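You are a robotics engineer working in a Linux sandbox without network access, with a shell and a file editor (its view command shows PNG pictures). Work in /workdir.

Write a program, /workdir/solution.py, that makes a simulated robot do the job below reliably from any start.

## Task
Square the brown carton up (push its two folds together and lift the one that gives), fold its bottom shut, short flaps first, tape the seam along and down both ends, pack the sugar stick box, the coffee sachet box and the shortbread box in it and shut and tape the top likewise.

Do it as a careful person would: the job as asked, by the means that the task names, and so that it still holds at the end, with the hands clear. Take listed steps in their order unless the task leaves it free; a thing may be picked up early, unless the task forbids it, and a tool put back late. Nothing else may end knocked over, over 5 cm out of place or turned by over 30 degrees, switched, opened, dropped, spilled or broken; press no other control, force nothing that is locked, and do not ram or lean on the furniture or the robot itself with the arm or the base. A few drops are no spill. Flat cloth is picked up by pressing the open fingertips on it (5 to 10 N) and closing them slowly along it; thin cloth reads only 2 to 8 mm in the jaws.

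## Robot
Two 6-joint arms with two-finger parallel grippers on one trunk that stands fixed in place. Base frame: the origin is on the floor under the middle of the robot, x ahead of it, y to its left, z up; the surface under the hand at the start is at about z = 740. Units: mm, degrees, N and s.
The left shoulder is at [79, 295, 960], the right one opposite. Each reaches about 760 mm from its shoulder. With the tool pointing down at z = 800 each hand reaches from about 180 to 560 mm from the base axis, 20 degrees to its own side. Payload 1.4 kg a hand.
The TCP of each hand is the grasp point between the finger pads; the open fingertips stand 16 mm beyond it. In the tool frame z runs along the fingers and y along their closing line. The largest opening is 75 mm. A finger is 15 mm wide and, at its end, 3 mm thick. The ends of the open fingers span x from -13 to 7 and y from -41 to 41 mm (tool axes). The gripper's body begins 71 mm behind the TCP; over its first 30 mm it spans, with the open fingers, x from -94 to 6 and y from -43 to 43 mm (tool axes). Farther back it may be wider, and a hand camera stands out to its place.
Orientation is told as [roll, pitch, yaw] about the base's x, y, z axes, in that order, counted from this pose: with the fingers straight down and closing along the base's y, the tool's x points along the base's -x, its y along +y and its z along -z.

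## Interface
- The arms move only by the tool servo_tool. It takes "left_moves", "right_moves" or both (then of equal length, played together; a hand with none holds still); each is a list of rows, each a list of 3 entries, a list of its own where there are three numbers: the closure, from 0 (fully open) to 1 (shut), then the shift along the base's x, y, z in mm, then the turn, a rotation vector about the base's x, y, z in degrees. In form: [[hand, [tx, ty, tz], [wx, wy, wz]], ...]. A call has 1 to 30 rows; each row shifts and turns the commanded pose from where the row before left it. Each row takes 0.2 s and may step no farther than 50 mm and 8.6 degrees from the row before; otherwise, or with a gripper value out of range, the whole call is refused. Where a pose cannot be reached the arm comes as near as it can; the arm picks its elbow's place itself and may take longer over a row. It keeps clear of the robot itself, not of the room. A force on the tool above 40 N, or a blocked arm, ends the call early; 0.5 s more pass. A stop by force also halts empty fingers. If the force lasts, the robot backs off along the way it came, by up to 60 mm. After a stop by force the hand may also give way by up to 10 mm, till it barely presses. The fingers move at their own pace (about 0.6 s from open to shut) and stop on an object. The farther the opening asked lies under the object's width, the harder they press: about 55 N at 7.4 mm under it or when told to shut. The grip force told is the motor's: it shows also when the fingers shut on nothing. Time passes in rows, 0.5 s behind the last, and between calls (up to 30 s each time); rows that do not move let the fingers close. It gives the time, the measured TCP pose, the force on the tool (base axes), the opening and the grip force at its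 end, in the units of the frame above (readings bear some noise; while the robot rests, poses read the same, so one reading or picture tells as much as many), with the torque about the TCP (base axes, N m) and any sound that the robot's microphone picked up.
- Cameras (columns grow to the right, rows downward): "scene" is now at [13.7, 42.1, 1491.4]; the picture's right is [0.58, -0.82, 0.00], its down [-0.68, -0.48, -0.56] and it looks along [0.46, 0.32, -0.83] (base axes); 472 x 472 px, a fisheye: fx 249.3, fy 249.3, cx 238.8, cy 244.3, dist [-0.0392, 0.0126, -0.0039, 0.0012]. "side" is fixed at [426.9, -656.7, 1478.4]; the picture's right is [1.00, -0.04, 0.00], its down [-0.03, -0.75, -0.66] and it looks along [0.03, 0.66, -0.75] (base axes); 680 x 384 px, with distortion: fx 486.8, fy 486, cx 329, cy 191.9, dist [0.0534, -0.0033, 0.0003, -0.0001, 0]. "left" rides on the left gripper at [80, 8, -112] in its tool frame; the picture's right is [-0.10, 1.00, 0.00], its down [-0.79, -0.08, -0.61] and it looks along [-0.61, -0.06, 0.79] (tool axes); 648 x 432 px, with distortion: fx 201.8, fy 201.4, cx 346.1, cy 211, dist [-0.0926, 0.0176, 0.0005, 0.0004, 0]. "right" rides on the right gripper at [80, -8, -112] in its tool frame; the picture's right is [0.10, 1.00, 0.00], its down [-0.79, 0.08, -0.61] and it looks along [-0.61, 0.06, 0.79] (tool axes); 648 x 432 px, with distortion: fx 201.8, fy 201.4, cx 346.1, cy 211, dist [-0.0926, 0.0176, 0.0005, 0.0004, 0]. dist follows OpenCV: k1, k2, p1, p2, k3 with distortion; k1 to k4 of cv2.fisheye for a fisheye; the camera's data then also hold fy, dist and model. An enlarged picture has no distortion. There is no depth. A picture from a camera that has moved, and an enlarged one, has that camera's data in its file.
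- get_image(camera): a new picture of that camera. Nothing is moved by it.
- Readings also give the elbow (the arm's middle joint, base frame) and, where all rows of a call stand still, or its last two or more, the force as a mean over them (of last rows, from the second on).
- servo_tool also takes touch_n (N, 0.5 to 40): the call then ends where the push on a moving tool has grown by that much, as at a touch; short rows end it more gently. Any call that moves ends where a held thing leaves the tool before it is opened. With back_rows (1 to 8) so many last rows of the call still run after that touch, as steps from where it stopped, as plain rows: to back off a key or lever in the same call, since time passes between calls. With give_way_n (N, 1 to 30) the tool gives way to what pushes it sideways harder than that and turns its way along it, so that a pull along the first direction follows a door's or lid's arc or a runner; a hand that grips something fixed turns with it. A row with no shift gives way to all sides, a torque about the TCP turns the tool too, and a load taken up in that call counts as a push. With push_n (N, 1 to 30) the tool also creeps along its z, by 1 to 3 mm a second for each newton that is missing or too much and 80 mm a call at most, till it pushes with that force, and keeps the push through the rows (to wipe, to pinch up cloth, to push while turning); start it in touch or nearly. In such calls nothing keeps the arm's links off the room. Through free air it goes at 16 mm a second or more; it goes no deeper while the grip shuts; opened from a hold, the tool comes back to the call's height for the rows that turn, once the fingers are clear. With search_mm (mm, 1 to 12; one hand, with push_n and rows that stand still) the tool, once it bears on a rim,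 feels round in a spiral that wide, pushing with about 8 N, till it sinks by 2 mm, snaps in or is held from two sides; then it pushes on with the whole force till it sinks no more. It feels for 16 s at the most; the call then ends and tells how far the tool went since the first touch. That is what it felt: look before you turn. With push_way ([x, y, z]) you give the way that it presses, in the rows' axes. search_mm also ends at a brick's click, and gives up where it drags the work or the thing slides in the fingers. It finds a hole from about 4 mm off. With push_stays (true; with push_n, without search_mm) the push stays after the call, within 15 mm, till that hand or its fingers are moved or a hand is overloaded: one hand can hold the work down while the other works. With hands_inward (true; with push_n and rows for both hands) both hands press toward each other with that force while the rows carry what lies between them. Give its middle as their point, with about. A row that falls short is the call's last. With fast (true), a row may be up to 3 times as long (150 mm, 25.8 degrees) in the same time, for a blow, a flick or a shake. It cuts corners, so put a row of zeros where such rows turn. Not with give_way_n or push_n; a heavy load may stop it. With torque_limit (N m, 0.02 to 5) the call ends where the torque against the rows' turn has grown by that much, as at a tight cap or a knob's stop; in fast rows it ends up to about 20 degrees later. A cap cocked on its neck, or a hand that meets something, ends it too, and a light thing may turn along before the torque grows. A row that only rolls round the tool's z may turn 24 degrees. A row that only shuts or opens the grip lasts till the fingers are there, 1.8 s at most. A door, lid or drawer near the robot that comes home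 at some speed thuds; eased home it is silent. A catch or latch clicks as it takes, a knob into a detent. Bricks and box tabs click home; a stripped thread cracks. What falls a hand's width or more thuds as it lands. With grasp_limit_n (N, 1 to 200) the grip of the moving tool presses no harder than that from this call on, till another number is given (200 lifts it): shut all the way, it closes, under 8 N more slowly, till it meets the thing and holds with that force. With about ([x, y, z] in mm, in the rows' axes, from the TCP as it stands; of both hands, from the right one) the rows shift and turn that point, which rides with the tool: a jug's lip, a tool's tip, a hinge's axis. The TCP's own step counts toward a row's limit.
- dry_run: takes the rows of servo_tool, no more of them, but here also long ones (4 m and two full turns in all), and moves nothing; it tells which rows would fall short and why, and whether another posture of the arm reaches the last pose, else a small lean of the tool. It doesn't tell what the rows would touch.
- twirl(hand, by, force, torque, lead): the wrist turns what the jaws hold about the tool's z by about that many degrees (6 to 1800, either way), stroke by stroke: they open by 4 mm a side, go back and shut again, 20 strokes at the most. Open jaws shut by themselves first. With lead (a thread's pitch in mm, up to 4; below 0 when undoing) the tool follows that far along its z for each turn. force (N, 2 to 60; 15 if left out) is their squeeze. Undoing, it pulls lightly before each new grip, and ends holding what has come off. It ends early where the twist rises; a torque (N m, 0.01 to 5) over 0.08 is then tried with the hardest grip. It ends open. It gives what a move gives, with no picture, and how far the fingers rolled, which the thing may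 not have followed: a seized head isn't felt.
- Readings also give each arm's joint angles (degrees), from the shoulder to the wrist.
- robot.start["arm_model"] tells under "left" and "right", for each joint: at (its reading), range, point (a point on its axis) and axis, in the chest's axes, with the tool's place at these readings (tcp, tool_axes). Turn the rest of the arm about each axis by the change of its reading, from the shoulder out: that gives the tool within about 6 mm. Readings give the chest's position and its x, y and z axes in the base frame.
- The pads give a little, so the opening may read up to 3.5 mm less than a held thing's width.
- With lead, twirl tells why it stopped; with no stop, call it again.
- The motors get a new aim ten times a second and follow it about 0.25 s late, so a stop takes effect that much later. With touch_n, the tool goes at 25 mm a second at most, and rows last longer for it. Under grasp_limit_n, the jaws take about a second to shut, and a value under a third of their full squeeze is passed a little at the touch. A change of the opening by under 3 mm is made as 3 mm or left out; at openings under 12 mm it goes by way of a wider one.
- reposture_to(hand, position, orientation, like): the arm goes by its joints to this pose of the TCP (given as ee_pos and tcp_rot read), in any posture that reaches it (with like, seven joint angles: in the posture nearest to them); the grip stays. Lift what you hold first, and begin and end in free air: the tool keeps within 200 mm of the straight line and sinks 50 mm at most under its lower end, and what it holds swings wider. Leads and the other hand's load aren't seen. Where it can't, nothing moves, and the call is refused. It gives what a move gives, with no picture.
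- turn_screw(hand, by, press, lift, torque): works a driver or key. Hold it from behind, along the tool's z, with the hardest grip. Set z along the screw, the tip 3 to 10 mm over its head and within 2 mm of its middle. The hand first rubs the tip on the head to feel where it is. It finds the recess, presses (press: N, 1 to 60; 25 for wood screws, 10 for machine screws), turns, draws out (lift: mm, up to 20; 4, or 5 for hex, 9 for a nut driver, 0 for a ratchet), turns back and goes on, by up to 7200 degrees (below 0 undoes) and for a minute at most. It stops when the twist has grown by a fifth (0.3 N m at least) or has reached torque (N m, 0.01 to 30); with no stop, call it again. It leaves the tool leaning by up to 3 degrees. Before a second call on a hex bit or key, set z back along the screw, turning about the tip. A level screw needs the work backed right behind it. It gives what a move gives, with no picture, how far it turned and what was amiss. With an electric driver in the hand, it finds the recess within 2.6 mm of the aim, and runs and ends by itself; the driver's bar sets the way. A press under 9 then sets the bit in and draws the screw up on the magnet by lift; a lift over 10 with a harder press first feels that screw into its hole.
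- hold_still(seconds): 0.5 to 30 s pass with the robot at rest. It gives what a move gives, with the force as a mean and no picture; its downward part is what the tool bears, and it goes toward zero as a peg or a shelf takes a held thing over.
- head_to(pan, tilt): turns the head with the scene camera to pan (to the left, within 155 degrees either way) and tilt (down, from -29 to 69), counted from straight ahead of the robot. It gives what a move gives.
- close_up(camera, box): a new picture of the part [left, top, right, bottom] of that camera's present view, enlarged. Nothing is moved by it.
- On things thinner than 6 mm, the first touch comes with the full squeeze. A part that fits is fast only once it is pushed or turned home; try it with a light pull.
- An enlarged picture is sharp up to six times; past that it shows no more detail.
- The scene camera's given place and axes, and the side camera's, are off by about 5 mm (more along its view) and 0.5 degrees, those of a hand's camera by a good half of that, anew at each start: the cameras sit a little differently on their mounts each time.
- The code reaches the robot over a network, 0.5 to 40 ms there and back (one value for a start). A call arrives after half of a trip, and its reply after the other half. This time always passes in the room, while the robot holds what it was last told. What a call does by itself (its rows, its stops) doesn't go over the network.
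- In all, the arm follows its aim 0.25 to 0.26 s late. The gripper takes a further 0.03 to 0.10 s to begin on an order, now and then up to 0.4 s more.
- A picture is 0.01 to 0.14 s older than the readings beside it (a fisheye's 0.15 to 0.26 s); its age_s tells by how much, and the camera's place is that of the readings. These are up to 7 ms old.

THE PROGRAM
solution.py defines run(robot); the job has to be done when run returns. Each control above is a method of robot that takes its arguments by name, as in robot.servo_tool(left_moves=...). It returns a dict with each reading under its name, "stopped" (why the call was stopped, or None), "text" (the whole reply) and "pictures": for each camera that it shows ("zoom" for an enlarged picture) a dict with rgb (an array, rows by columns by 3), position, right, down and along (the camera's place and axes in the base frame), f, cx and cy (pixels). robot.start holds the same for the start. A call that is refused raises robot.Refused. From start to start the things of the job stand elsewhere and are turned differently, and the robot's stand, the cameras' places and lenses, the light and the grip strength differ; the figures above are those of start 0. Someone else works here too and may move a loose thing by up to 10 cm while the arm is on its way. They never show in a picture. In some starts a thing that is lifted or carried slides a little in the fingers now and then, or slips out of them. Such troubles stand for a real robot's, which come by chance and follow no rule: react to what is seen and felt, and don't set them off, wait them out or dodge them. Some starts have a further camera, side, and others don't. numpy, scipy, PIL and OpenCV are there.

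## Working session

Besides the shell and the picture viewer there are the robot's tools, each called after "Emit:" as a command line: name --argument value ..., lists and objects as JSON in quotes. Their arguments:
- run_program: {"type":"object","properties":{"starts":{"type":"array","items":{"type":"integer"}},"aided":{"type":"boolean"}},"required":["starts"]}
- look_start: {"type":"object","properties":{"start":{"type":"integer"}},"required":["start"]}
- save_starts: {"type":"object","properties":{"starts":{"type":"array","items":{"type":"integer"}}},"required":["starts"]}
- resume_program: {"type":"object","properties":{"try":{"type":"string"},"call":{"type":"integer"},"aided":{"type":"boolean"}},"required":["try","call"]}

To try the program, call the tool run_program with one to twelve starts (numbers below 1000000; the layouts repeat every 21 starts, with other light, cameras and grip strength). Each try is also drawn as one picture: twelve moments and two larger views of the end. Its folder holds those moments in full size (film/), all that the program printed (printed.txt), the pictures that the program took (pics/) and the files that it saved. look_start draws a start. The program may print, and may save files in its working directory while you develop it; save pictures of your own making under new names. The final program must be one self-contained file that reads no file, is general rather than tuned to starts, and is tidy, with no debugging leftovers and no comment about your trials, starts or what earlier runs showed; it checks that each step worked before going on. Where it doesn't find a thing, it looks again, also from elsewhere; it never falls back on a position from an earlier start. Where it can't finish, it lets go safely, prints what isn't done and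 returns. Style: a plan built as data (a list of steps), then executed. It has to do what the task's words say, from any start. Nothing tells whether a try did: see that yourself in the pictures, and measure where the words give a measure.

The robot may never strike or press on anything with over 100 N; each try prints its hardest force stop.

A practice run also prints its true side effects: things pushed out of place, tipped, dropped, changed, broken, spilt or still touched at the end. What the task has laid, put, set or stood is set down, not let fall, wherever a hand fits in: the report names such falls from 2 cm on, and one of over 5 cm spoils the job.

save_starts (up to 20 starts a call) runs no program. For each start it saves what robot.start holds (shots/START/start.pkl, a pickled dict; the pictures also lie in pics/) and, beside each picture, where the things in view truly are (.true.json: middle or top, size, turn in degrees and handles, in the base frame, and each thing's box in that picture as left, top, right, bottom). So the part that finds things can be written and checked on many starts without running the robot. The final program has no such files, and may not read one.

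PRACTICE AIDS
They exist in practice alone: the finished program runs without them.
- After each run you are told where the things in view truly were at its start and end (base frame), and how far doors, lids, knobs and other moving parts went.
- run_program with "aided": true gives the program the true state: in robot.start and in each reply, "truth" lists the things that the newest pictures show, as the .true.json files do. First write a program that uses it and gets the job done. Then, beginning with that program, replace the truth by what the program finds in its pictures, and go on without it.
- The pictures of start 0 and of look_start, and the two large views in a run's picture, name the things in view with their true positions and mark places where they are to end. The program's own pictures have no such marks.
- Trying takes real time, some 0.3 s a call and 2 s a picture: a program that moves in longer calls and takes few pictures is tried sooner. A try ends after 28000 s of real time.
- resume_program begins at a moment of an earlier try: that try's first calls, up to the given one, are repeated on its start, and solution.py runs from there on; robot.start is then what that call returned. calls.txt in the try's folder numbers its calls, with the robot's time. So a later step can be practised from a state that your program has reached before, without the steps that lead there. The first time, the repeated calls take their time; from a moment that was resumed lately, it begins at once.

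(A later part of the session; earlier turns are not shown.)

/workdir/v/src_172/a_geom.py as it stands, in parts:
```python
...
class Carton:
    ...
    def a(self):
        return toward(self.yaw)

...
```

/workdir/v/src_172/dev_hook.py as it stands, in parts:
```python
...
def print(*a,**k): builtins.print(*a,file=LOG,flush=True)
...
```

Emit:
run_program --starts '[118,120,121,124,127,140,152,154,156,164]'

```text
start 118: the program ran to its end; ended at 1517 s after 758 calls; force stops 0; side effects: none; picture: runs/172_start118/film.png
truly, at the start (base frame, mm): brown carton middle [395.0, -65.0, 742.0], turned -90.0 degrees; sugar stick box middle [281.0, 173.0, 758.0], turned -131.0 degrees; brown carton inside top [350.0, -65.0, 828.0], turned -90.0 degrees; coffee sachet box middle [392.0, 293.0, 760.0], turned -173.0 degrees; shortbread box middle [590.0, 183.0, 757.0], turned -11.0 degrees; brown carton front bottom flap middle [301.0, -65.0, 742.0], turned to 0.0 degrees (shut 90.0, open 0.0); brown carton left bottom flap middle [305.0, -30.0, 749.0], turned to 0.0 degrees (shut 90.0, open 0.0); brown carton left wall middle [395.0, -30.0, 749.0], turned to 2.0 degrees (shut 90.0, open 0.0); brown carton back bottom flap middle [301.0, -235.0, 752.0], turned to 0.0 degrees (shut 90.0, open 0.0); brown carton back wall middle [395.0, -235.0, 752.0], turned to 178.0 degrees (shut 90.0, open 0.0); brown carton right bottom flap middle [305.0, -270.0, 745.0], turned to -0.0 degrees (shut 90.0, open 0.0); brown carton left top flap middle [485.0, -30.0, 749.0], turned to 0.0 degrees (shut 90.0, open 0.0); brown carton front top flap middle [489.0, -65.0, 742.0], turned to 0.0 degrees (shut 90.0, open 0.0); brown carton right wall middle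 [395.0, -270.0, 745.0], turned to 2.0 degrees (shut 90.0, open 0.0); brown carton back top flap middle [489.0, -235.0, 752.0], turned to 0.0 degrees (shut 90.0, open 0.0); brown carton right top flap middle [485.0, -270.0, 745.0], turned to -0.0 degrees (shut 90.0, open 0.0)
truly, at the end (base frame, mm): brown carton middle [483.0, -23.0, 792.0], turned -38.0 degrees; sugar stick box middle [496.0, -99.0, 765.0], turned 143.0 degrees; brown carton inside top [430.0, -91.0, 748.0], turned -38.0 degrees; coffee sachet box middle [448.0, -155.0, 767.0], turned 142.0 degrees; shortbread box middle [449.0, -156.0, 804.0], turned -38.0 degrees; red tape gun middle [452.0, -511.0, 769.0], turned 10.0 degrees; brown carton back wall middle [380.0, -163.0, 792.0], turned to 92.1 degrees (shut 90.0, open 0.0); brown carton back top flap middle [407.0, -129.0, 843.0], turned to 90.1 degrees (shut 90.0, open 0.0)
truly, parts that move: brown carton front bottom flap turns from 90 (shut) to 0 (open) degrees: 0 at the start, -0.3 to 90.3 on the way, 90 at the end; brown carton left bottom flap turns from 90 (shut) to 0 (open) degrees: 0 at the start, 0 to 145.2 on the way, 89.7 at the end; brown carton left wall turns from 90 (shut) to 0 (open) degrees: 2 at the start, 2 to 135 on the way, 87.9 at the end; brown carton back bottom flap turns from 90 (shut) to 0 (open) degrees: 0 at the start, -3.2 to 90.3 on the way, 90 at the end; brown carton back wall turns from 90 (shut) to 0 (open) degrees: 178 at the start, 45 to 178 on the way, 92.1 at the end; brown carton right bottom flap turns from 90 (shut) to 0 (open) degrees: -0 at the start, -0 to 94.7 on the way, 89.7 at the end; brown carton left top flap turns from 90 (shut) to 0 (open) degrees: 0 at the start, -0.1 to 143.7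 on the way, 90 at the end; brown carton front top flap turns from 90 (shut) to 0 (open) degrees: 0 at the start, -3.1 to 90.3 on the way, 90.2 at the end
Could not see that the bottom is taped: 10 mm of the seam are bare.
Could not see that the bottom is taped: 10 mm of the seam are bare.
The carton is packed and taped.

start 120: the program ran to its end; ended at 1204 s after 603 calls; force stops 0; side effects: none; picture: runs/172_start120/film.png
truly, at the start (base frame, mm): brown carton middle [445.0, -126.0, 742.0], turned -67.0 degrees; sugar stick box middle [386.0, 101.0, 758.0], turned -63.0 degrees; brown carton inside top [404.0, -143.0, 828.0], turned -67.0 degrees; coffee sachet box middle [429.0, 273.0, 760.0], turned 167.0 degrees; shortbread box middle [605.0, 224.0, 757.0], turned 104.0 degrees; brown carton front bottom flap middle [359.0, -163.0, 742.0], turned to 0.0 degrees (shut 90.0, open 0.0); brown carton left bottom flap middle [349.0, -129.0, 749.0], turned to 0.0 degrees (shut 90.0, open 0.0); brown carton left wall middle [431.0, -94.0, 749.0], turned to 2.0 degrees (shut 90.0, open 0.0); brown carton back bottom flap middle [426.0, -319.0, 752.0], turned to 0.0 degrees (shut 90.0, open 0.0); brown carton back wall middle [512.0, -282.0, 752.0], turned to 178.0 degrees (shut 90.0, open 0.0); brown carton right bottom flap middle [443.0, -350.0, 745.0], turned to -0.0 degrees (shut 90.0, open 0.0); brown carton left top flap middle [514.0, -58.0, 749.0], turned to 0.0 degrees (shut 90.0, open 0.0); brown carton right wall middle [526.0, -314.0, 745.0], turned to 2.0 degrees (shut 90.0, open 0.0); brown carton front top flap middle [531.0, -89.0, 742.0], turned to 0.0 degrees (shut 90.0, open 0.0); brown carton back top flap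 middle [598.0, -245.0, 752.0], turned to 0.0 degrees (shut 90.0, open 0.0); brown carton right top flap middle [609.0, -279.0, 745.0], turned to -0.0 degrees (shut 90.0, open 0.0)
truly, at the end (base frame, mm): brown carton middle [489.0, -15.0, 792.0], turned -36.0 degrees; sugar stick box middle [507.0, -87.0, 765.0], turned -36.0 degrees; brown carton inside top [438.0, -85.0, 748.0], turned -36.0 degrees; coffee sachet box middle [460.0, -147.0, 767.0], turned 144.0 degrees; shortbread box middle [464.0, -143.0, 804.0], turned 144.0 degrees; brown carton back wall middle [392.0, -159.0, 792.0], turned to 92.0 degrees (shut 90.0, open 0.0); red tape gun middle [613.0, -583.0, 769.0], turned -1.0 degrees
truly, parts that move: brown carton front bottom flap turns from 90 (shut) to 0 (open) degrees: 0 at the start, -0.4 to 90.3 on the way, 90 at the end; brown carton left bottom flap turns from 90 (shut) to 0 (open) degrees: 0 at the start, 0 to 143 on the way, 89.7 at the end; brown carton left wall turns from 90 (shut) to 0 (open) degrees: 2 at the start, 2 to 135 on the way, 88 at the end; brown carton back bottom flap turns from 90 (shut) to 0 (open) degrees: 0 at the start, -3.1 to 90.3 on the way, 90 at the end; brown carton back wall turns from 90 (shut) to 0 (open) degrees: 178 at the start, 45 to 178 on the way, 92 at the end; brown carton right bottom flap turns from 90 (shut) to 0 (open) degrees: -0 at the start, -0 to 96 on the way, 89.7 at the end; brown carton left top flap turns from 90 (shut) to 0 (open) degrees: 0 at the start, 0 to 146.7 on the way, 90 at the end; brown carton right wall turns from 90 (shut) to 0 (open) degrees: 2 at the start, 2 to 135 on the way, 88 at the end
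The carton is packed and taped.

start 121: the program ran to its end; ended at 1305 s after 663 calls; force stops 0; side effects: none; picture: runs/172_start121/film.png
truly, at the start (base frame, mm): brown carton middle [457.0, -147.0, 742.0], turned -82.0 degrees; sugar stick box middle [340.0, 111.0, 758.0], turned -135.0 degrees; brown carton inside top [413.0, -153.0, 828.0], turned -82.0 degrees; coffee sachet box middle [509.0, 90.0, 760.0], turned -84.0 degrees; shortbread box middle [620.0, 212.0, 757.0], turned 19.0 degrees; brown carton left bottom flap middle [363.0, -125.0, 749.0], turned to 0.0 degrees (shut 90.0, open 0.0); brown carton front bottom flap middle [364.0, -160.0, 742.0], turned to 0.0 degrees (shut 90.0, open 0.0); brown carton left wall middle [452.0, -112.0, 749.0], turned to 2.0 degrees (shut 90.0, open 0.0); brown carton back bottom flap middle [389.0, -328.0, 752.0], turned to 0.0 degrees (shut 90.0, open 0.0); brown carton left top flap middle [541.0, -99.0, 749.0], turned to 0.0 degrees (shut 90.0, open 0.0); brown carton back wall middle [481.0, -315.0, 752.0], turned to 178.0 degrees (shut 90.0, open 0.0); brown carton right bottom flap middle [397.0, -363.0, 745.0], turned to -0.0 degrees (shut 90.0, open 0.0); brown carton front top flap middle [550.0, -134.0, 742.0], turned to 0.0 degrees (shut 90.0, open 0.0); brown carton right wall middle [486.0, -350.0, 745.0], turned to 2.0 degrees (shut 90.0, open 0.0); brown carton back top flap middle [574.0, -302.0, 752.0], turned to 0.0 degrees (shut 90.0, open 0.0); brown carton right top flap middle [575.0, -337.0, 745.0], turned to -0.0 degrees (shut 90.0, open 0.0)
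truly, at the end (base frame, mm): brown carton middle [489.0, -24.0, 792.0], turned -38.0 degrees; sugar stick box middle [501.0, -98.0, 765.0], turned 141.0 degrees; brown carton inside top [436.0, -93.0, 748.0], turned -38.0 degrees; coffee sachet box middle [452.0, -156.0, 767.0], turned -38.0 degrees; shortbread box middle [456.0, -157.0, 804.0], turned -37.0 degrees; red tape gun middle [457.0, -603.0, 769.0], turned 5.0 degrees; brown carton back wall middle [387.0, -165.0, 792.0], turned to 92.1 degrees (shut 90.0, open 0.0); brown carton back top flap middle [414.0, -131.0, 843.0], turned to 90.0 degrees (shut 90.0, open 0.0)
truly, parts that move: brown carton left bottom flap turns from 90 (shut) to 0 (open) degrees: 0 at the start, 0 to 147.6 on the way, 89.7 at the end; brown carton front bottom flap turns from 90 (shut) to 0 (open) degrees: 0 at the start, -0.1 to 90.3 on the way, 90 at the end; brown carton left wall turns from 90 (shut) to 0 (open) degrees: 2 at the start, 2 to 135 on the way, 87.9 at the end; brown carton back bottom flap turns from 90 (shut) to 0 (open) degrees: 0 at the start, -3.4 to 90.3 on the way, 90 at the end; brown carton left top flap turns from 90 (shut) to 0 (open) degrees: 0 at the start, 0 to 147.1 on the way, 90 at the end; brown carton back wall turns from 90 (shut) to 0 (open) degrees: 178 at the start, 45 to 178 on the way, 92.1 at the end; brown carton right bottom flap turns from 90 (shut) to 0 (open) degrees: -0 at the start, -0 to 97.8 on the way, 89.7 at the end; brown carton front top flap turns from 90 (shut) to 0 (open) degrees: 0 at the start, -2.8 to 90.3 on the way, 90.3 at the end
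Could not take the tape gun to the top: the held thing has left the fingers.
The carton is packed and taped.

start 124: the program ran to its end; ended at 1311 s after 665 calls; force stops 0; side effects: none; picture: runs/172_start124/film.png
truly, at the start (base frame, mm): brown carton middle [459.0, -134.0, 742.0], turned -69.0 degrees; sugar stick box middle [308.0, 67.0, 758.0], turned 102.0 degrees; brown carton inside top [418.0, -150.0, 828.0], turned -69.0 degrees; coffee sachet box middle [484.0, 119.0, 760.0], turned -74.0 degrees; shortbread box middle [437.0, 260.0, 757.0], turned -154.0 degrees; brown carton left bottom flap middle [363.0, -133.0, 749.0], turned to 0.0 degrees (shut 90.0, open 0.0); brown carton front bottom flap middle [372.0, -167.0, 742.0], turned to 0.0 degrees (shut 90.0, open 0.0); brown carton left wall middle [447.0, -101.0, 749.0], turned to 2.0 degrees (shut 90.0, open 0.0); brown carton back bottom flap middle [433.0, -326.0, 752.0], turned to 0.0 degrees (shut 90.0, open 0.0); brown carton back wall middle [520.0, -292.0, 752.0], turned to 178.0 degrees (shut 90.0, open 0.0); brown carton right bottom flap middle [449.0, -357.0, 745.0], turned to -0.0 degrees (shut 90.0, open 0.0); brown carton left top flap middle [531.0, -69.0, 749.0], turned to 0.0 degrees (shut 90.0, open 0.0); brown carton front top flap middle [547.0, -100.0, 742.0], turned to 0.0 degrees (shut 90.0, open 0.0); brown carton back top flap middle [608.0, -259.0, 752.0], turned to 0.0 degrees (shut 90.0, open 0.0); red tape gun middle [474.0, -510.0, 769.0], turned 14.0 degrees
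truly, at the end (base frame, mm): brown carton middle [492.0, -16.0, 792.0], turned -36.0 degrees; sugar stick box middle [508.0, -86.0, 765.0], turned 144.0 degrees; brown carton inside top [441.0, -86.0, 748.0], turned -36.0 degrees; coffee sachet box middle [460.0, -145.0, 767.0], turned -34.0 degrees; shortbread box middle [468.0, -144.0, 804.0], turned 146.0 degrees; red tape gun middle [475.0, -509.0, 769.0], turned 15.0 degrees; brown carton back wall middle [395.0, -159.0, 792.0], turned to 91.9 degrees (shut 90.0, open 0.0)
truly, parts that move: brown carton left bottom flap turns from 90 (shut) to 0 (open) degrees: 0 at the start, 0 to 140.9 on the way, 89.7 at the end; brown carton front bottom flap turns from 90 (shut) to 0 (open) degrees: 0 at the start, -1.3 to 90.3 on the way, 90 at the end; brown carton left wall turns from 90 (shut) to 0 (open) degrees: 2 at the start, 2 to 135 on the way, 88.1 at the end; brown carton back bottom flap turns from 90 (shut) to 0 (open) degrees: 0 at the start, -2.7 to 90.3 on the way, 90 at the end; brown carton back wall turns from 90 (shut) to 0 (open) degrees: 178 at the start, 45 to 178 on the way, 91.9 at the end; brown carton right bottom flap turns from 90 (shut) to 0 (open) degrees: -0 at the start, -0.7 to 93.3 on the way, 89.7 at the end; brown carton left top flap turns from 90 (shut) to 0 (open) degrees: 0 at the start, 0 to 143.9 on the way, 90 at the end; brown carton front top flap turns from 90 (shut) to 0 (open) degrees: 0 at the start, -3.1 to 90.3 on the way, 90.2 at the end
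Could not take the tape gun to the bottom: the held thing has left the fingers.
The carton is packed and taped.

start 127: the program ran to its end; ended at 1169 s after 588 calls; force stops 1, the hardest at 40 N; side effects: none; picture: runs/172_start127/film.png
truly, at the start (base frame, mm): brown carton middle [471.0, -60.0, 742.0], turned -88.0 degrees; sugar stick box middle [330.0, 179.0, 758.0], turned 31.0 degrees; brown carton inside top [427.0, -62.0, 828.0], turned -88.0 degrees; coffee sachet box middle [462.0, 197.0, 760.0], turned -97.0 degrees; shortbread box middle [582.0, 190.0, 757.0], turned 12.0 degrees; brown carton front bottom flap middle [377.0, -64.0, 742.0], turned to 0.0 degrees (shut 90.0, open 0.0); brown carton left bottom flap middle [380.0, -29.0, 749.0], turned to 0.0 degrees (shut 90.0, open 0.0); brown carton back bottom flap middle [384.0, -234.0, 752.0], turned to 0.0 degrees (shut 90.0, open 0.0); brown carton left wall middle [470.0, -25.0, 749.0], turned to 2.0 degrees (shut 90.0, open 0.0); brown carton right bottom flap middle [390.0, -269.0, 745.0], turned to -0.0 degrees (shut 90.0, open 0.0); brown carton back wall middle [478.0, -230.0, 752.0], turned to 178.0 degrees (shut 90.0, open 0.0); brown carton right wall middle [480.0, -265.0, 745.0], turned to 2.0 degrees (shut 90.0, open 0.0); brown carton left top flap middle [559.0, -21.0, 749.0], turned to 0.0 degrees (shut 90.0, open 0.0); brown carton front top flap middle [565.0, -56.0, 742.0], turned to 0.0 degrees (shut 90.0, open 0.0); brown carton back top flap middle [572.0, -226.0, 752.0], turned to 0.0 degrees (shut 90.0, open 0.0); brown carton right top flap middle [570.0, -261.0, 745.0], turned to -0.0 degrees (shut 90.0, open 0.0)
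truly, at the end (base frame, mm): brown carton middle [488.0, -12.0, 792.0], turned -35.0 degrees; sugar stick box middle [504.0, -82.0, 765.0], turned -35.0 degrees; brown carton inside top [439.0, -83.0, 748.0], turned -35.0 degrees; coffee sachet box middle [466.0, -146.0, 767.0], turned -34.0 degrees; shortbread box middle [466.0, -140.0, 804.0], turned -34.0 degrees; red tape gun middle [602.0, -473.0, 769.0], turned 19.0 degrees; brown carton back wall middle [394.0, -158.0, 792.0], turned to 92.1 degrees (shut 90.0, open 0.0)
truly, parts that move: brown carton front bottom flap turns from 90 (shut) to 0 (open) degrees: 0 at the start, -0.8 to 90.3 on the way, 90 at the end; brown carton left bottom flap turns from 90 (shut) to 0 (open) degrees: 0 at the start, 0 to 146.8 on the way, 89.7 at the end; brown carton back bottom flap turns from 90 (shut) to 0 (open) degrees: 0 at the start, -2.7 to 90.3 on the way, 90 at the end; brown carton left wall turns from 90 (shut) to 0 (open) degrees: 2 at the start, 2 to 135 on the way, 87.9 at the end; brown carton right bottom flap turns from 90 (shut) to 0 (open) degrees: -0 at the start, -1.2 to 92.3 on the way, 89.7 at the end; brown carton back wall turns from 90 (shut) to 0 (open) degrees: 178 at the start, 45 to 178 on the way, 92.1 at the end; brown carton right wall turns from 90 (shut) to 0 (open) degrees: 2 at the start, 2 to 135 on the way, 87.9 at the end; brown carton left top flap turns from 90 (shut) to 0 (open) degrees: 0 at the start, 0 to 149.7 on the way, 90.3 at the end
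The carton is packed and taped.

start 140: the program ran to its end; ended at 1347 s after 653 calls; force stops 0; side effects: none; picture: runs/172_start140/film.png
truly, at the start (base frame, mm): brown carton middle [502.0, -170.0, 742.0], turned -94.0 degrees; sugar stick box middle [718.0, -134.0, 758.0], turned -38.0 degrees; brown carton inside top [458.0, -166.0, 828.0], turned -94.0 degrees; coffee sachet box middle [550.0, 93.0, 760.0], turned -94.0 degrees; shortbread box middle [672.0, 132.0, 757.0], turned 129.0 degrees; brown carton back bottom flap middle [395.0, -332.0, 752.0], turned to 0.0 degrees (shut 90.0, open 0.0); brown carton front bottom flap middle [408.0, -162.0, 742.0], turned to 0.0 degrees (shut 90.0, open 0.0); brown carton left bottom flap middle [415.0, -128.0, 749.0], turned to 0.0 degrees (shut 90.0, open 0.0); brown carton back wall middle [489.0, -339.0, 752.0], turned to 178.0 degrees (shut 90.0, open 0.0); brown carton left wall middle [505.0, -135.0, 749.0], turned to 2.0 degrees (shut 90.0, open 0.0); brown carton back top flap middle [582.0, -346.0, 752.0], turned to 0.0 degrees (shut 90.0, open 0.0); brown carton front top flap middle [596.0, -177.0, 742.0], turned to 0.0 degrees (shut 90.0, open 0.0); brown carton left top flap middle [594.0, -142.0, 749.0], turned to 0.0 degrees (shut 90.0, open 0.0)
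truly, at the end (base frame, mm): brown carton middle [482.0, -15.0, 792.0], turned -35.0 degrees; sugar stick box middle [502.0, -88.0, 765.0], turned -34.0 degrees; brown carton inside top [432.0, -86.0, 748.0], turned -35.0 degrees; coffee sachet box middle [457.0, -150.0, 767.0], turned -34.0 degrees; shortbread box middle [458.0, -145.0, 804.0], turned 146.0 degrees; brown carton back wall middle [386.0, -160.0, 792.0], turned to 91.7 degrees (shut 90.0, open 0.0); brown carton back top flap middle [411.0, -125.0, 843.0], turned to 90.2 degrees (shut 90.0, open 0.0)
truly, parts that move: brown carton back bottom flap turns from 90 (shut) to 0 (open) degrees: 0 at the start, -2.5 to 90.3 on the way, 90 at the end; brown carton front bottom flap turns from 90 (shut) to 0 (open) degrees: 0 at the start, -1.3 to 90.3 on the way, 90 at the end; brown carton left bottom flap turns from 90 (shut) to 0 (open) degrees: 0 at the start, 0 to 143.2 on the way, 89.8 at the end; brown carton back wall turns from 90 (shut) to 0 (open) degrees: 178 at the start, 45 to 178 on the way, 91.7 at the end; brown carton left wall turns from 90 (shut) to 0 (open) degrees: 2 at the start, 2 to 135 on the way, 88.3 at the end; brown carton back top flap turns from 90 (shut) to 0 (open) degrees: 0 at the start, -1.6 to 90.3 on the way, 90.2 at the end; brown carton front top flap turns from 90 (shut) to 0 (open) degrees: 0 at the start, -2.7 to 90.3 on the way, 90.3 at the end; brown carton left top flap turns from 90 (shut) to 0 (open) degrees: 0 at the start, -1.5 to 147 on the way, 90 at the end
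The carton is packed and taped.

start 152: the program ran to its end; ended at 1311 s after 650 calls; force stops 0; side effects: none; picture: runs/172_start152/film.png
truly, at the start (base frame, mm): brown carton middle [473.0, -170.0, 742.0], turned -81.0 degrees; sugar stick box middle [483.0, 202.0, 758.0], turned -169.0 degrees; brown carton inside top [429.0, -177.0, 828.0], turned -81.0 degrees; coffee sachet box middle [754.0, 114.0, 760.0], turned 80.0 degrees; shortbread box middle [615.0, 42.0, 757.0], turned 88.0 degrees; brown carton front bottom flap middle [381.0, -184.0, 742.0], turned to 0.0 degrees (shut 90.0, open 0.0); brown carton left bottom flap middle [379.0, -149.0, 749.0], turned to 0.0 degrees (shut 90.0, open 0.0); brown carton back bottom flap middle [406.0, -352.0, 752.0], turned to 0.0 degrees (shut 90.0, open 0.0); brown carton left wall middle [468.0, -136.0, 749.0], turned to 2.0 degrees (shut 90.0, open 0.0); brown carton back wall middle [499.0, -338.0, 752.0], turned to 178.0 degrees (shut 90.0, open 0.0); brown carton left top flap middle [557.0, -122.0, 749.0], turned to 0.0 degrees (shut 90.0, open 0.0); brown carton front top flap middle [566.0, -157.0, 742.0], turned to 0.0 degrees (shut 90.0, open 0.0); brown carton back top flap middle [591.0, -325.0, 752.0], turned to 0.0 degrees (shut 90.0, open 0.0)
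truly, at the end (base frame, mm): brown carton middle [488.0, -16.0, 792.0], turned -35.0 degrees; sugar stick box middle [504.0, -86.0, 765.0], turned 143.0 degrees; brown carton inside top [437.0, -87.0, 748.0], turned -35.0 degrees; coffee sachet box middle [458.0, -149.0, 767.0], turned 145.0 degrees; shortbread box middle [462.0, -144.0, 804.0], turned 145.0 degrees; brown carton back wall middle [388.0, -159.0, 792.0], turned to 90.8 degrees (shut 90.0, open 0.0); brown carton back top flap middle [413.0, -124.0, 843.0], turned to 90.2 degrees (shut 90.0, open 0.0)
truly, parts that move: brown carton front bottom flap turns from 90 (shut) to 0 (open) degrees: 0 at the start, -0.5 to 90.3 on the way, 90 at the end; brown carton left bottom flap turns from 90 (shut) to 0 (open) degrees: 0 at the start, 0 to 141.8 on the way, 89.7 at the end; brown carton back bottom flap turns from 90 (shut) to 0 (open) degrees: 0 at the start, -3.2 to 90.3 on the way, 90 at the end; brown carton left wall turns from 90 (shut) to 0 (open) degrees: 2 at the start, 2 to 135 on the way, 89.2 at the end; brown carton back wall turns from 90 (shut) to 0 (open) degrees: 178 at the start, 45 to 178 on the way, 90.8 at the end; brown carton left top flap turns from 90 (shut) to 0 (open) degrees: 0 at the start, 0 to 145 on the way, 90 at the end; brown carton front top flap turns from 90 (shut) to 0 (open) degrees: 0 at the start, -2.6 to 90.3 on the way, 90.3 at the end; brown carton back top flap turns from 90 (shut) to 0 (open) degrees: 0 at the start, -1.1 to 90.3 on the way, 90.2 at the end
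The carton is packed and taped.

start 154: the program ran to its end; ended at 1195 s after 600 calls; force stops 0; side effects: none; picture: runs/172_start154/film.png
truly, at the start (base frame, mm): brown carton middle [467.0, -54.0, 742.0], turned -89.0 degrees; sugar stick box middle [324.0, 317.0, 758.0], turned -13.0 degrees; brown carton inside top [422.0, -55.0, 828.0], turned -89.0 degrees; coffee sachet box middle [484.0, 146.0, 760.0], turned -59.0 degrees; shortbread box middle [641.0, 289.0, 757.0], turned -82.0 degrees; brown carton left bottom flap middle [376.0, -20.0, 749.0], turned to 0.0 degrees (shut 90.0, open 0.0); brown carton front bottom flap middle [373.0, -56.0, 742.0], turned to 0.0 degrees (shut 90.0, open 0.0); brown carton left wall middle [466.0, -19.0, 749.0], turned to 2.0 degrees (shut 90.0, open 0.0); brown carton back bottom flap middle [376.0, -225.0, 752.0], turned to 0.0 degrees (shut 90.0, open 0.0); brown carton left top flap middle [556.0, -17.0, 749.0], turned to 0.0 degrees (shut 90.0, open 0.0); brown carton back wall middle [470.0, -224.0, 752.0], turned to 178.0 degrees (shut 90.0, open 0.0); brown carton front top flap middle [561.0, -52.0, 742.0], turned to 0.0 degrees (shut 90.0, open 0.0); brown carton back top flap middle [564.0, -222.0, 752.0], turned to 0.0 degrees (shut 90.0, open 0.0)
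truly, at the end (base frame, mm): brown carton middle [488.0, -14.0, 792.0], turned -35.0 degrees; sugar stick box middle [503.0, -84.0, 765.0], turned -35.0 degrees; brown carton inside top [438.0, -85.0, 748.0], turned -35.0 degrees; coffee sachet box middle [462.0, -148.0, 767.0], turned -35.0 degrees; shortbread box middle [463.0, -144.0, 804.0], turned -34.0 degrees; red tape gun middle [586.0, -510.0, 769.0], turned -2.0 degrees; brown carton back wall middle [393.0, -159.0, 792.0], turned to 92.1 degrees (shut 90.0, open 0.0)
truly, parts that move: brown carton left bottom flap turns from 90 (shut) to 0 (open) degrees: 0 at the start, 0 to 148.9 on the way, 89.7 at the end; brown carton front bottom flap turns from 90 (shut) to 0 (open) degrees: 0 at the start, -0.3 to 90.3 on the way, 90 at the end; brown carton left wall turns from 90 (shut) to 0 (open) degrees: 2 at the start, 2 to 135 on the way, 87.9 at the end; brown carton back bottom flap turns from 90 (shut) to 0 (open) degrees: 0 at the start, -3.2 to 90.3 on the way, 90 at the end; brown carton left top flap turns from 90 (shut) to 0 (open) degrees: 0 at the start, 0 to 147 on the way, 90 at the end; brown carton back wall turns from 90 (shut) to 0 (open) degrees: 178 at the start, 45 to 178 on the way, 92.1 at the end; brown carton front top flap turns from 90 (shut) to 0 (open) degrees: 0 at the start, -3 to 90.3 on the way, 90.3 at the end; brown carton back top flap turns from 90 (shut) to 0 (open) degrees: 0 at the start, -0.9 to 90.3 on the way, 90.2 at the end
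The carton is packed and taped.

start 156: the program ran to its end; ended at 1647 s after 832 calls; force stops 0; side effects: none; picture: runs/172_start156/film.png
truly, at the start (base frame, mm): brown carton middle [349.0, -172.0, 742.0], turned -77.0 degrees; sugar stick box middle [351.0, 130.0, 758.0], turned 121.0 degrees; brown carton inside top [305.0, -182.0, 828.0], turned -77.0 degrees; coffee sachet box middle [514.0, 32.0, 760.0], turned 95.0 degrees; shortbread box middle [654.0, 10.0, 757.0], turned -157.0 degrees; brown carton back wall middle [386.0, -338.0, 752.0], turned to 178.0 degrees (shut 90.0, open 0.0); brown carton back top flap middle [478.0, -317.0, 752.0], turned to 0.0 degrees (shut 90.0, open 0.0); brown carton right wall middle [394.0, -372.0, 745.0], turned to 2.0 degrees (shut 90.0, open 0.0); brown carton back bottom flap middle [294.0, -358.0, 752.0], turned to 0.0 degrees (shut 90.0, open 0.0); brown carton right top flap middle [481.0, -353.0, 745.0], turned to -0.0 degrees (shut 90.0, open 0.0); brown carton right bottom flap middle [306.0, -392.0, 745.0], turned to -0.0 degrees (shut 90.0, open 0.0); brown carton left wall middle [341.0, -138.0, 749.0], turned to 2.0 degrees (shut 90.0, open 0.0); brown carton front top flap middle [440.0, -152.0, 742.0], turned to 0.0 degrees (shut 90.0, open 0.0); brown carton front bottom flap middle [257.0, -193.0, 742.0], turned to 0.0 degrees (shut 90.0, open 0.0); brown carton left top flap middle [429.0, -118.0, 749.0], turned to 0.0 degrees (shut 90.0, open 0.0); brown carton left bottom flap middle [253.0, -158.0, 749.0], turned to 0.0 degrees (shut 90.0, open 0.0)
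truly, at the end (base frame, mm): brown carton middle [487.0, 4.0, 792.0], turned -29.0 degrees; sugar stick box middle [514.0, -65.0, 765.0], turned 152.0 degrees; brown carton inside top [445.0, -72.0, 748.0], turned -29.0 degrees; coffee sachet box middle [477.0, -132.0, 767.0], turned 152.0 degrees; shortbread box middle [477.0, -131.0, 804.0], turned 153.0 degrees; red tape gun middle [560.0, -596.0, 769.0], turned 20.0 degrees; brown carton back wall middle [409.0, -151.0, 792.0], turned to 92.2 degrees (shut 90.0, open 0.0)
truly, parts that move: brown carton back wall turns from 90 (shut) to 0 (open) degrees: 178 at the start, 45 to 178 on the way, 92.2 at the end; brown carton back top flap turns from 90 (shut) to 0 (open) degrees: 0 at the start, -1.3 to 90.3 on the way, 90 at the end; brown carton right wall turns from 90 (shut) to 0 (open) degrees: 2 at the start, 2 to 135 on the way, 87.8 at the end; brown carton back bottom flap turns from 90 (shut) to 0 (open) degrees: 0 at the start, -2.9 to 90.3 on the way, 90 at the end; brown carton right top flap turns from 90 (shut) to 0 (open) degrees: -0 at the start, -0 to 101.4 on the way, 89.9 at the end; brown carton right bottom flap turns from 90 (shut) to 0 (open) degrees: -0 at the start, -0 to 96.9 on the way, 89.7 at the end; brown carton left wall turns from 90 (shut) to 0 (open) degrees: 2 at the start, 2 to 135 on the way, 87.8 at the end; brown carton front top flap turns from 90 (shut) to 0 (open) degrees: 0 at the start, -2.7 to 90.3 on the way, 90.2 at the end
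Could not see that the bottom is taped: 10 mm of the seam are bare.
Could not see that the bottom is taped: 10 mm of the seam are bare.
The carton is packed and taped.

start 164: the program ran to its end; ended at 1153 s after 574 calls; force stops 0; side effects: none; picture: runs/172_start164/film.png
truly, at the start (base frame, mm): brown carton middle [336.0, -73.0, 742.0], turned -89.0 degrees; sugar stick box middle [271.0, 160.0, 758.0], turned -99.0 degrees; brown carton inside top [291.0, -74.0, 828.0], turned -89.0 degrees; coffee sachet box middle [377.0, 213.0, 760.0], turned 115.0 degrees; shortbread box middle [530.0, 180.0, 757.0], turned -92.0 degrees; brown carton left wall middle [335.0, -38.0, 749.0], turned to 2.0 degrees (shut 90.0, open 0.0); brown carton left bottom flap middle [245.0, -40.0, 749.0], turned to 0.0 degrees (shut 90.0, open 0.0); brown carton front bottom flap middle [242.0, -75.0, 742.0], turned to 0.0 degrees (shut 90.0, open 0.0); brown carton left top flap middle [425.0, -37.0, 749.0], turned to 0.0 degrees (shut 90.0, open 0.0); brown carton front top flap middle [430.0, -72.0, 742.0], turned to 0.0 degrees (shut 90.0, open 0.0); brown carton back wall middle [338.0, -243.0, 752.0], turned to 178.0 degrees (shut 90.0, open 0.0); brown carton back bottom flap middle [245.0, -245.0, 752.0], turned to 0.0 degrees (shut 90.0, open 0.0); brown carton back top flap middle [432.0, -242.0, 752.0], turned to 0.0 degrees (shut 90.0, open 0.0); brown carton right wall middle [339.0, -278.0, 745.0], turned to 2.0 degrees (shut 90.0, open 0.0); brown carton right bottom flap middle [249.0, -280.0, 745.0], turned to -0.0 degrees (shut 90.0, open 0.0); brown carton right top flap middle [429.0, -277.0, 745.0], turned to -0.0 degrees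 (shut 90.0, open 0.0)
truly, at the end (base frame, mm): brown carton middle [441.0, -111.0, 792.0], turned -52.0 degrees; sugar stick box middle [439.0, -185.0, 765.0], turned -52.0 degrees; brown carton inside top [373.0, -164.0, 748.0], turned -52.0 degrees; coffee sachet box middle [380.0, -235.0, 767.0], turned 128.0 degrees; shortbread box middle [380.0, -229.0, 804.0], turned -52.0 degrees; brown carton back wall middle [308.0, -222.0, 792.0], turned to 92.1 degrees (shut 90.0, open 0.0); red tape gun middle [525.0, -544.0, 769.0], turned 3.0 degrees; brown carton right top flap middle [422.0, -229.0, 839.0], turned to 90.0 degrees (shut 90.0, open 0.0); brown carton back top flap middle [342.0, -196.0, 843.0], turned to 90.0 degrees (shut 90.0, open 0.0); brown carton right wall middle [450.0, -263.0, 792.0], turned to 87.9 degrees (shut 90.0, open 0.0); brown carton right bottom flap middle [422.0, -229.0, 745.0], turned to 89.7 degrees (shut 90.0, open 0.0); brown carton back bottom flap middle [342.0, -196.0, 742.0], turned to 90.0 degrees (shut 90.0, open 0.0); brown carton front top flap middle [407.0, -137.0, 843.0], turned to 90.3 degrees (shut 90.0, open 0.0); brown carton left top flap middle [328.0, -103.0, 839.0], turned to 90.0 degrees (shut 90.0, open 0.0)
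truly, parts that move: brown carton left wall turns from 90 (shut) to 0 (open) degrees: 2 at the start, 2 to 135 on the way, 87.9 at the end; brown carton left bottom flap turns from 90 (shut) to 0 (open) degrees: 0 at the start, 0 to 145.7 on the way, 89.7 at the end; brown carton front bottom flap turns from 90 (shut) to 0 (open) degrees: 0 at the start, -0.6 to 90.3 on the way, 90 at the end; brown carton left top flap turns from 90 (shut) to 0 (open) degrees: 0 at the start, -0.9 to 143.6 on the way, 90 at the end; brown carton front top flap turns from 90 (shut) to 0 (open) degrees: 0 at the start, -5.4 to 90.3 on the way, 90.3 at the end; brown carton back wall turns from 90 (shut) to 0 (open) degrees: 178 at the start, 45 to 178 on the way, 92.1 at the end; brown carton back bottom flap turns from 90 (shut) to 0 (open) degrees: 0 at the start, -2.9 to 90.3 on the way, 90 at the end; brown carton back top flap turns from 90 (shut) to 0 (open) degrees: 0 at the start, -1.4 to 90.3 on the way, 90 at the end
The carton is packed and taped.
```

```bash
cd /workdir; cat v/end.py; grep -n "def check_tape" -A48 src/e_job.py; sed -n 1,200p src/f_run.py
```

```text
"""end.py PREFIX: per try, the pictures of both tape checks (top + left end by the head, right end by the hand) and the end"""
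import sys,glob,cv2,numpy as np
rows=[]; H=190
for d in sorted(sum([glob.glob(f'/workdir/runs/{p}*') for p in sys.argv[1:]],[])):
    fs=sorted(glob.glob(d+'/pics/*.png'),key=lambda f:int(f.split('/')[-1].split('_')[0])); R=[i for i,f in enumerate(fs) if f.endswith('right.png') and 'zoom' in fs[i-1] and i+1<len(fs) and 'right' not in fs[i+1] and i>40]
    ims=[]
    for i in ([R[0],R[-1]] if R else []):
        ims+=[cv2.imread(fs[i-1]),cv2.imread(fs[i])[40:300,340:]]
    film=cv2.imread(d+'/film.png'); ims.append(film[film.shape[0]-400:,120:520])
    r=np.hstack([cv2.resize(im,(int(im.shape[1]*H/im.shape[0]),H),interpolation=cv2.INTER_AREA) for im in ims]); cv2.putText(r,d.split('/')[-1],(3,14),0,.5,(0,255,255),1); rows.append(r)
W=max(r.shape[1] for r in rows); rows=[np.pad(r,((0,0),(0,W-r.shape[1]),(0,0))) for r in rows]
cv2.imwrite('/workdir/v/a.png',np.vstack(rows))
1047:    def check_tape(self):
1048-        right, carton = self.right, self.see_carton()
1049-        bare = self.eyes.bare_top(carton)
1050-        self.travel(right, Pose(carton.on_top(235, -60, 70), tilted(carton.yaw + 90, 60, -30), OPEN))
1051-        self.body.wait(.5)
1052-        bare += self.eyes.bare_end(carton, right)
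1053-        self.park(right)
1054-        self.strokes = self.strokes + 1 if bare else 0
1055-        if bare:
1056-            raise Trouble(f'{bare} mm of the seam are bare')
1057-        self.carton.taped = True
1058-
1059-
1060-# ---------------------------------------------------------------- the plan
1061-
1062-@dataclass(eq=False)
1063-class Step:
1064-    """Something to do, and the steps that lead up to it again after trouble."""
1065-    name: str
1066-    action: Callable
1067-    lead_up: list = field(default_factory=list)
1068-
1069-
1070-def shutting(end):
1071-    """The steps that fold and tape one end of the carton."""
1072-    ready = Step('lay the tape gun ready', Job.lay_gun_ready)
1073-    back = Step('bring the carton back into place', Job.bring_back)
1074-    hold = Step(f'hold the {end} shut', Job.hold_flaps_shut, [back])
1075-    lift = Step(f'take the tape gun to the {end}', Job.lift_gun, [ready, back, hold])
1076-    tape = Step(f'tape the {end}', Job.tape_seam, [ready, back, hold, lift])
1077-    rest = Step(f'lay the tape gun beside the {end}', Job.clear_away)
1078-    return [ready,
1079-            Step(f'fold the left {end} flap', Job.fold_left_flap, [Step(f'spread the long {end} flaps', Job.spread_long_flaps)]),
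1080-            Step(f'fold the right {end} flap', Job.fold_right_flap),
1081-            Step(f'fold the long {end} flaps', Job.fold_long_flaps),
1082-            hold, lift, tape, rest,
1083-            Step(f'see that the {end} is taped', Job.check_tape, [ready, back, hold, lift, tape, rest])]
1084-
1085-
1086-CLEARING = [Step('set the goods ready', Job.tidy_goods), Step('lay the tape gun aside', Job.lay_gun_aside),
1087-            Step('slide the carton into place', Job.slide_carton)]
1088-TIPPING = Step('tip the carton over', Job.lay_down)
1089-PLAN = [
1090-    Step('look round', Job.survey),
1091-    *[Step(f'calibrate the {side} hand', partial(Job.calibrate_hand, side=side)) for side in POSTURES],
1092-    *CLEARING,
1093-    Step('square the carton up', Job.square_up, CLEARING),
1094-    Step('stand the carton bottom up', Job.stand_up),
1095-    *shutting('bottom'),
TRIES = 5


def run(robot):
    job, steps, troubles = Job(robot), list(PLAN), Counter()
    while steps:
        step = steps[0]
        try:
            step.action(job)
            del steps[0]
        except Trouble as trouble:
            print(f'Could not {step.name}: {trouble}.')
            job.let_go()
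            troubles[step] += 1
            if troubles[step] == TRIES:
                print('Not done:', ', '.join(step.name for step in dict.fromkeys(steps)) + '.')
                return
            steps[:0] = step.lead_up
    print('The carton is packed and taped.')
```

```bash
cd /workdir && grep -n "^PLAN" -B32 -A40 src/e_job.py | cut -c1-200; ls runs/172_start118 runs/172_start118/pics | head -30; ls runs/172_start118/pics | wc -l
```

```text
1057-        self.carton.taped = True
1058-
1059-
1060-# ---------------------------------------------------------------- the plan
1061-
1062-@dataclass(eq=False)
1063-class Step:
1064-    """Something to do, and the steps that lead up to it again after trouble."""
1065-    name: str
1066-    action: Callable
1067-    lead_up: list = field(default_factory=list)
1068-
1069-
1070-def shutting(end):
1071-    """The steps that fold and tape one end of the carton."""
1072-    ready = Step('lay the tape gun ready', Job.lay_gun_ready)
1073-    back = Step('bring the carton back into place', Job.bring_back)
1074-    hold = Step(f'hold the {end} shut', Job.hold_flaps_shut, [back])
1075-    lift = Step(f'take the tape gun to the {end}', Job.lift_gun, [ready, back, hold])
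1076-    tape = Step(f'tape the {end}', Job.tape_seam, [ready, back, hold, lift])
1077-    rest = Step(f'lay the tape gun beside the {end}', Job.clear_away)
1078-    return [ready,
1079-            Step(f'fold the left {end} flap', Job.fold_left_flap, [Step(f'spread the long {end} flaps', Job.spread_long_flaps)]),
1080-            Step(f'fold the right {end} flap', Job.fold_right_flap),
1081-            Step(f'fold the long {end} flaps', Job.fold_long_flaps),
1082-            hold, lift, tape, rest,
1083-            Step(f'see that the {end} is taped', Job.check_tape, [ready, back, hold, lift, tape, rest])]
1084-
1085-
1086-CLEARING = [Step('set the goods ready', Job.tidy_goods), Step('lay the tape gun aside', Job.lay_gun_aside),
1087-            Step('slide the carton into place', Job.slide_carton)]
1088-TIPPING = Step('tip the carton over', Job.lay_down)
1089:PLAN = [
1090-    Step('look round', Job.survey),
1091-    *[Step(f'calibrate the {side} hand', partial(Job.calibrate_hand, side=side)) for side in POSTURES],
1092-    *CLEARING,
1093-    Step('square the carton up', Job.square_up, CLEARING),
1094-    Step('stand the carton bottom up', Job.stand_up),
1095-    *shutting('bottom'),
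1096-    TIPPING,
1097-    Step('stand the carton top up', Job.stand_up, [TIPPING]),
1098-    *[Step(f'pack the {name}', partial(Job.pack, name=name)) for name in GOODS],
1099-    *shutting('top'),
1100-    Step('put the tape gun back', Job.put_gun_back),
1101-]
runs/172_start118:
calls.txt
film
film.png
pics
printed.txt
solution.py

runs/172_start118/pics:
000_left.json
000_left.png
000_right.json
000_right.png
000_scene.json
000_scene.png
000_side.json
000_side.png
008_scene.json
008_scene.png
009_zoom.json
009_zoom.png
010_zoom.json
010_zoom.png
011_zoom.json
011_zoom.png
012_zoom.json
012_zoom.png
013_zoom.json
013_zoom.png
014_zoom.json
336
```

```bash
cd /workdir && grep -n "def bare_top" -A45 src/d_eyes.py; grep -n "def tape_seam" -A62 src/e_job.py; cat > v/chk.py <<'E'
"""chk.py DIR...: every tape check of a try, larger"""
import sys,glob,cv2,numpy as np
rows=[]; H=300
for d in sys.argv[1:]:
    fs=sorted(glob.glob(d+'/pics/*.png'),key=lambda f:int(f.split('/')[-1].split('_')[0])); R=[i for i,f in enumerate(fs) if f.endswith('right.png') and 'zoom' in fs[i-1] and i+1<len(fs) and 'right' not in fs[i+1] and i>40]
    print(d,[fs[i].split('/')[-1] for i in R])
    for i in R:
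        ims=[cv2.imread(fs[i-1]),cv2.imread(fs[i])[40:300,300:]]
        r=np.hstack([cv2.resize(im,(int(im.shape[1]*H/im.shape[0]),H),interpolation=cv2.INTER_AREA) for im in ims]); cv2.putText(r,d.split('/')[-1]+' '+fs[i].split('/')[-1],(3,14),0,.5,(0,255,255),1); rows.append(r)
W=max(r.shape[1] for r in rows); rows=[np.pad(r,((0,0),(0,W-r.shape[1]),(0,0))) for r in rows]
if len(rows)%2: rows.append(rows[0]*0)
h=len(rows)//2
cv2.imwrite('/workdir/v/a.png',np.hstack([np.vstack(rows[:h]),np.vstack(rows[h:])]))
E
python3 v/chk.py runs/172_start118 runs/172_start156
```

```text
339:    def bare_top(self, carton):
340-        """How much of the seam, along the top and down the left end, shows no tape."""
341-        view = self.look(on_table(carton.x, carton.y, carton.yaw, (LENGTH + 40, WIDTH + 40, 2 * (carton.centre[2] - TABLE) + 50)).points())
342-        return view.bare(carton, [(u, 0) for u in range(-110, 111, 10)] + [(-LENGTH / 2 - BOARD, -down) for down in range(10, 51, 10)])
343-
344-    def bare_end(self, carton, arm):
345-        """How much of the right end, which only a hand's camera can see, shows no tape."""
346-        return self.hand_view(arm).bare(carton, [(LENGTH / 2 + BOARD, -down) for down in range(12, 43, 10)])
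347-
348-    def shows_inside(self, carton, name):
349-        """Whether a box is to be seen through the open top of the carton."""
350-        mouth = Box(carton.at(t=LONG_HINGE + FLAP), carton.axes, np.array([LENGTH, WIDTH, 0]) * .9).points()
351-        view = self.look(np.r_[mouth, mouth - 100 * Z])
352-        area = view.cover([on_table(carton.x, carton.y, carton.yaw, (*GOODS[name][:2], 0)).points()]).sum()
353-        print('   inside', name, round(view.total(1.0 * view.shows(GOODS_COLOURS[name]), [mouth]) / area, 2))  #D
354-        return view.total(1.0 * view.shows(GOODS_COLOURS[name]), [mouth]) > .15 * area
355-
356-    def goods(self, guesses, carton, anywhere):
357-        """The named boxes, lying on the table, if all of them are found. The carton may hide them."""
358-        view = self.look(GOODS_SIDE.points() if anywhere else
359-                         np.concatenate([on_table(*box.centre[:2], 0, (340, 340, 40)).points() for box in guesses.values()]))
360-        view.hidden |= view.cover([panel.points() for panel in carton.panels()]) > 0
361-        goods, side = {}, view.cover([GOODS_SIDE.points()])
362-        for name, guess in guesses.items():
363-            evidence, size = view.colouring(GOODS_COLOURS[name]) * side, GOODS[name]
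364-            best, _ = view.fit(partial(view.total, evidence), lambda p: [on_table(*p, size).points()],
365-                               view.patches(evidence > 0, TABLE + size[2] / 2), (3, 3, 4), guess and place_of(guess))
366-            if best is None:
367-                return None
368-            goods[name] = on_table(*best, size)
369-        return goods
370-
371-    def gun(self, guess, others, fallen, anywhere):
372-        """The gun, face up on the table or, if it may have fallen, any way up. Other things may hide it."""
373-        view = self.look((WHOLE_TABLE if anywhere else on_table(*guess.centre[:2], 0, (440, 440, 50))).points())
374-        clear, found = view.cover([box.points() for box in others]) == 0, []
375-        colour, redness = view.colouring('red', 'orange') * clear, (1.0 * view.shows('red') - view.shows('orange')) * clear
376-        metal = (.5 * (view.shows('grey') & ~view.hidden) - view.shows('red', 'orange')) * clear - colour - redness
377-        self.fits = {}  #D
378-        # each patch may be the roll or the handle
379-        marks = [(np.array([x, y, 0]), GUN_ROLL - part) for name, part in (('orange', GUN_ROLL), ('red', GUN_HANDLE))
380-                 for x, y, _ in view.patches(view.shows(name) & clear, TABLE + 45)]
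381-
382-        def worth(parts):
383-            return view.total(colour, parts) + view.total(redness, parts[2:]) + view.total(metal, parts[4:])
384-
985:    def tape_seam(self):
986-        """Draw tape up the right end, along the seam and down the left end."""
987-        left, carton, draw = self.left, self.carton, self.draw
988-        a, n, end = carton.a, carton.n, LENGTH / 2 + BOARD + ROLLER_RADIUS
989-        for side in SIDESTEPS:
990-            self.bring_roller((end + 14, -50, -22, 0 * Z, side))
991-            self.bring_roller((end + 10, -45, -22, 0 * Z, side))
992-            self.body.sounds = ''
993-            draw((end, -44, -22, 0 * Z, side), (end, -43, -22, -5 * a, side), step=5)
994-            draw((end, -30, -22, -6 * a, side), step=4)
995-            if 'rip' in self.body.sounds:
996-                break
997-            draw((end + 14, -34, -22, 0 * Z, side))
998-        else:
999-            raise Trouble('the tape does not take')
1000-        for height in (-56, -30, -10):
1001-            draw((end, height, -22, -5.5 * a, side), step=4)
1002-        self.go(self.right, self.roller(end, 8, -22, -5 * a, side), self.roller(end, 22, -22, -4 * a, side), step=5)
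1003-        self.bring_roller((100, 30, -10), (104, 24, 18))
1004-        draw((104, 8, 18), (104, 8, 18), (104, 12, 18, -2 * Z), (104, 12, 18, -6 * Z), step=5)
1005-        draw((114, 12, 18, -6 * Z), step=4)
1006-        draw((82, 12, 18, -6 * Z), step=4)
1007-        draw((52, 12, 20, -6 * Z), step=4)
1008-        lifted = left.pose.relaxed().shifted(8 * Z)
1009-        hold = placed(carton.on_top(-30, 68, 3), tilted(carton.yaw - 45, 52, -45))
1010-        self.go(left, lifted, lifted, lifted.shifted(-35 * a), lifted.shifted(40 * n - 70 * a + 20 * Z).gripping(HALF),
1011-                hold.shifted(70 * n - 60 * a + 35 * Z), hold.shifted(20 * n + 35 * Z), hold.shifted(15 * Z),
1012-                left.firmly(hold, -22 * Z), step=25)
1013-        self.see_carton()
1014-        draw((-36, 12, 35, -6 * Z), step=4)
1015-        draw((-100, 12, 46, -6 * Z), step=4)
1016-        draw((-117, 12, 48, -6 * Z), step=4)
1017-        self.bring_roller((-118, 18, 50), (-end - 14, 20, 52))
1018-        for side in SIDESTEPS:
1019-            self.bring_roller((-end - 12, -12, 54, 0 * Z, side))
1020-            self.body.sounds = ''
1021-            draw((-end, -12, 54, 0 * Z, side), (-end, -12, 54, 5.2 * a, side))
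1022-            draw((-end, -32, 54, 5.2 * a, side), step=4)
1023-            if 'rip' in self.body.sounds:
1024-                break
1025-            draw((-end - 12, -30, 54, 0 * Z, side))
1026-        draw((-end, -52, 54, 5.2 * a, side), step=4)
1027-        self.go(self.right, self.roller(-end, -50, 35, 3 * a, side), turn=3)
1028-        draw((-end - 30, -50, 35))
1029-        way_back = (-end - 30, -50, 35), (-end - 30, 35, 35), (-40, 35, 28, 0 * Z, -5, .3), (80, 35, 14, 0 * Z, -35, .75), PERCH
1030-        self.move({left: [hold.shifted(15 * Z), hold.shifted(70 * n - 60 * a + 35 * Z)],
1031-                   self.right: [self.roller(*stage) for stage in way_back]}, step=28)
1032-
1033-    def rest_gun(self):
1034-        """Lay the gun on its stand, by the way it came if it is upright."""
1035-        right, stand = self.right, self.gun_stand()
1036-        if len(right.load):
1037-            upright = abs(right.pose.R[2, 2]) < .5
1038-            self.travel(right, *self.gun_way()[::-1] if upright else [gun_grasp(stand, self.gun_hold).shifted(32 * Z)])
1039-            self.leave_gun(stand)
1040-
1041-    def clear_away(self):
1042-        self.rest_gun()
1043-        self.park(self.right, self.left)
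1044-        self.see_carton()
1045-        self.lay_gun_ready()
1046-
1047-    def check_tape(self):
runs/172_start118 ['362_right.png', '455_right.png', '548_right.png', '806_right.png']
runs/172_start156 ['425_right.png', '522_right.png', '618_right.png', '883_right.png']
```

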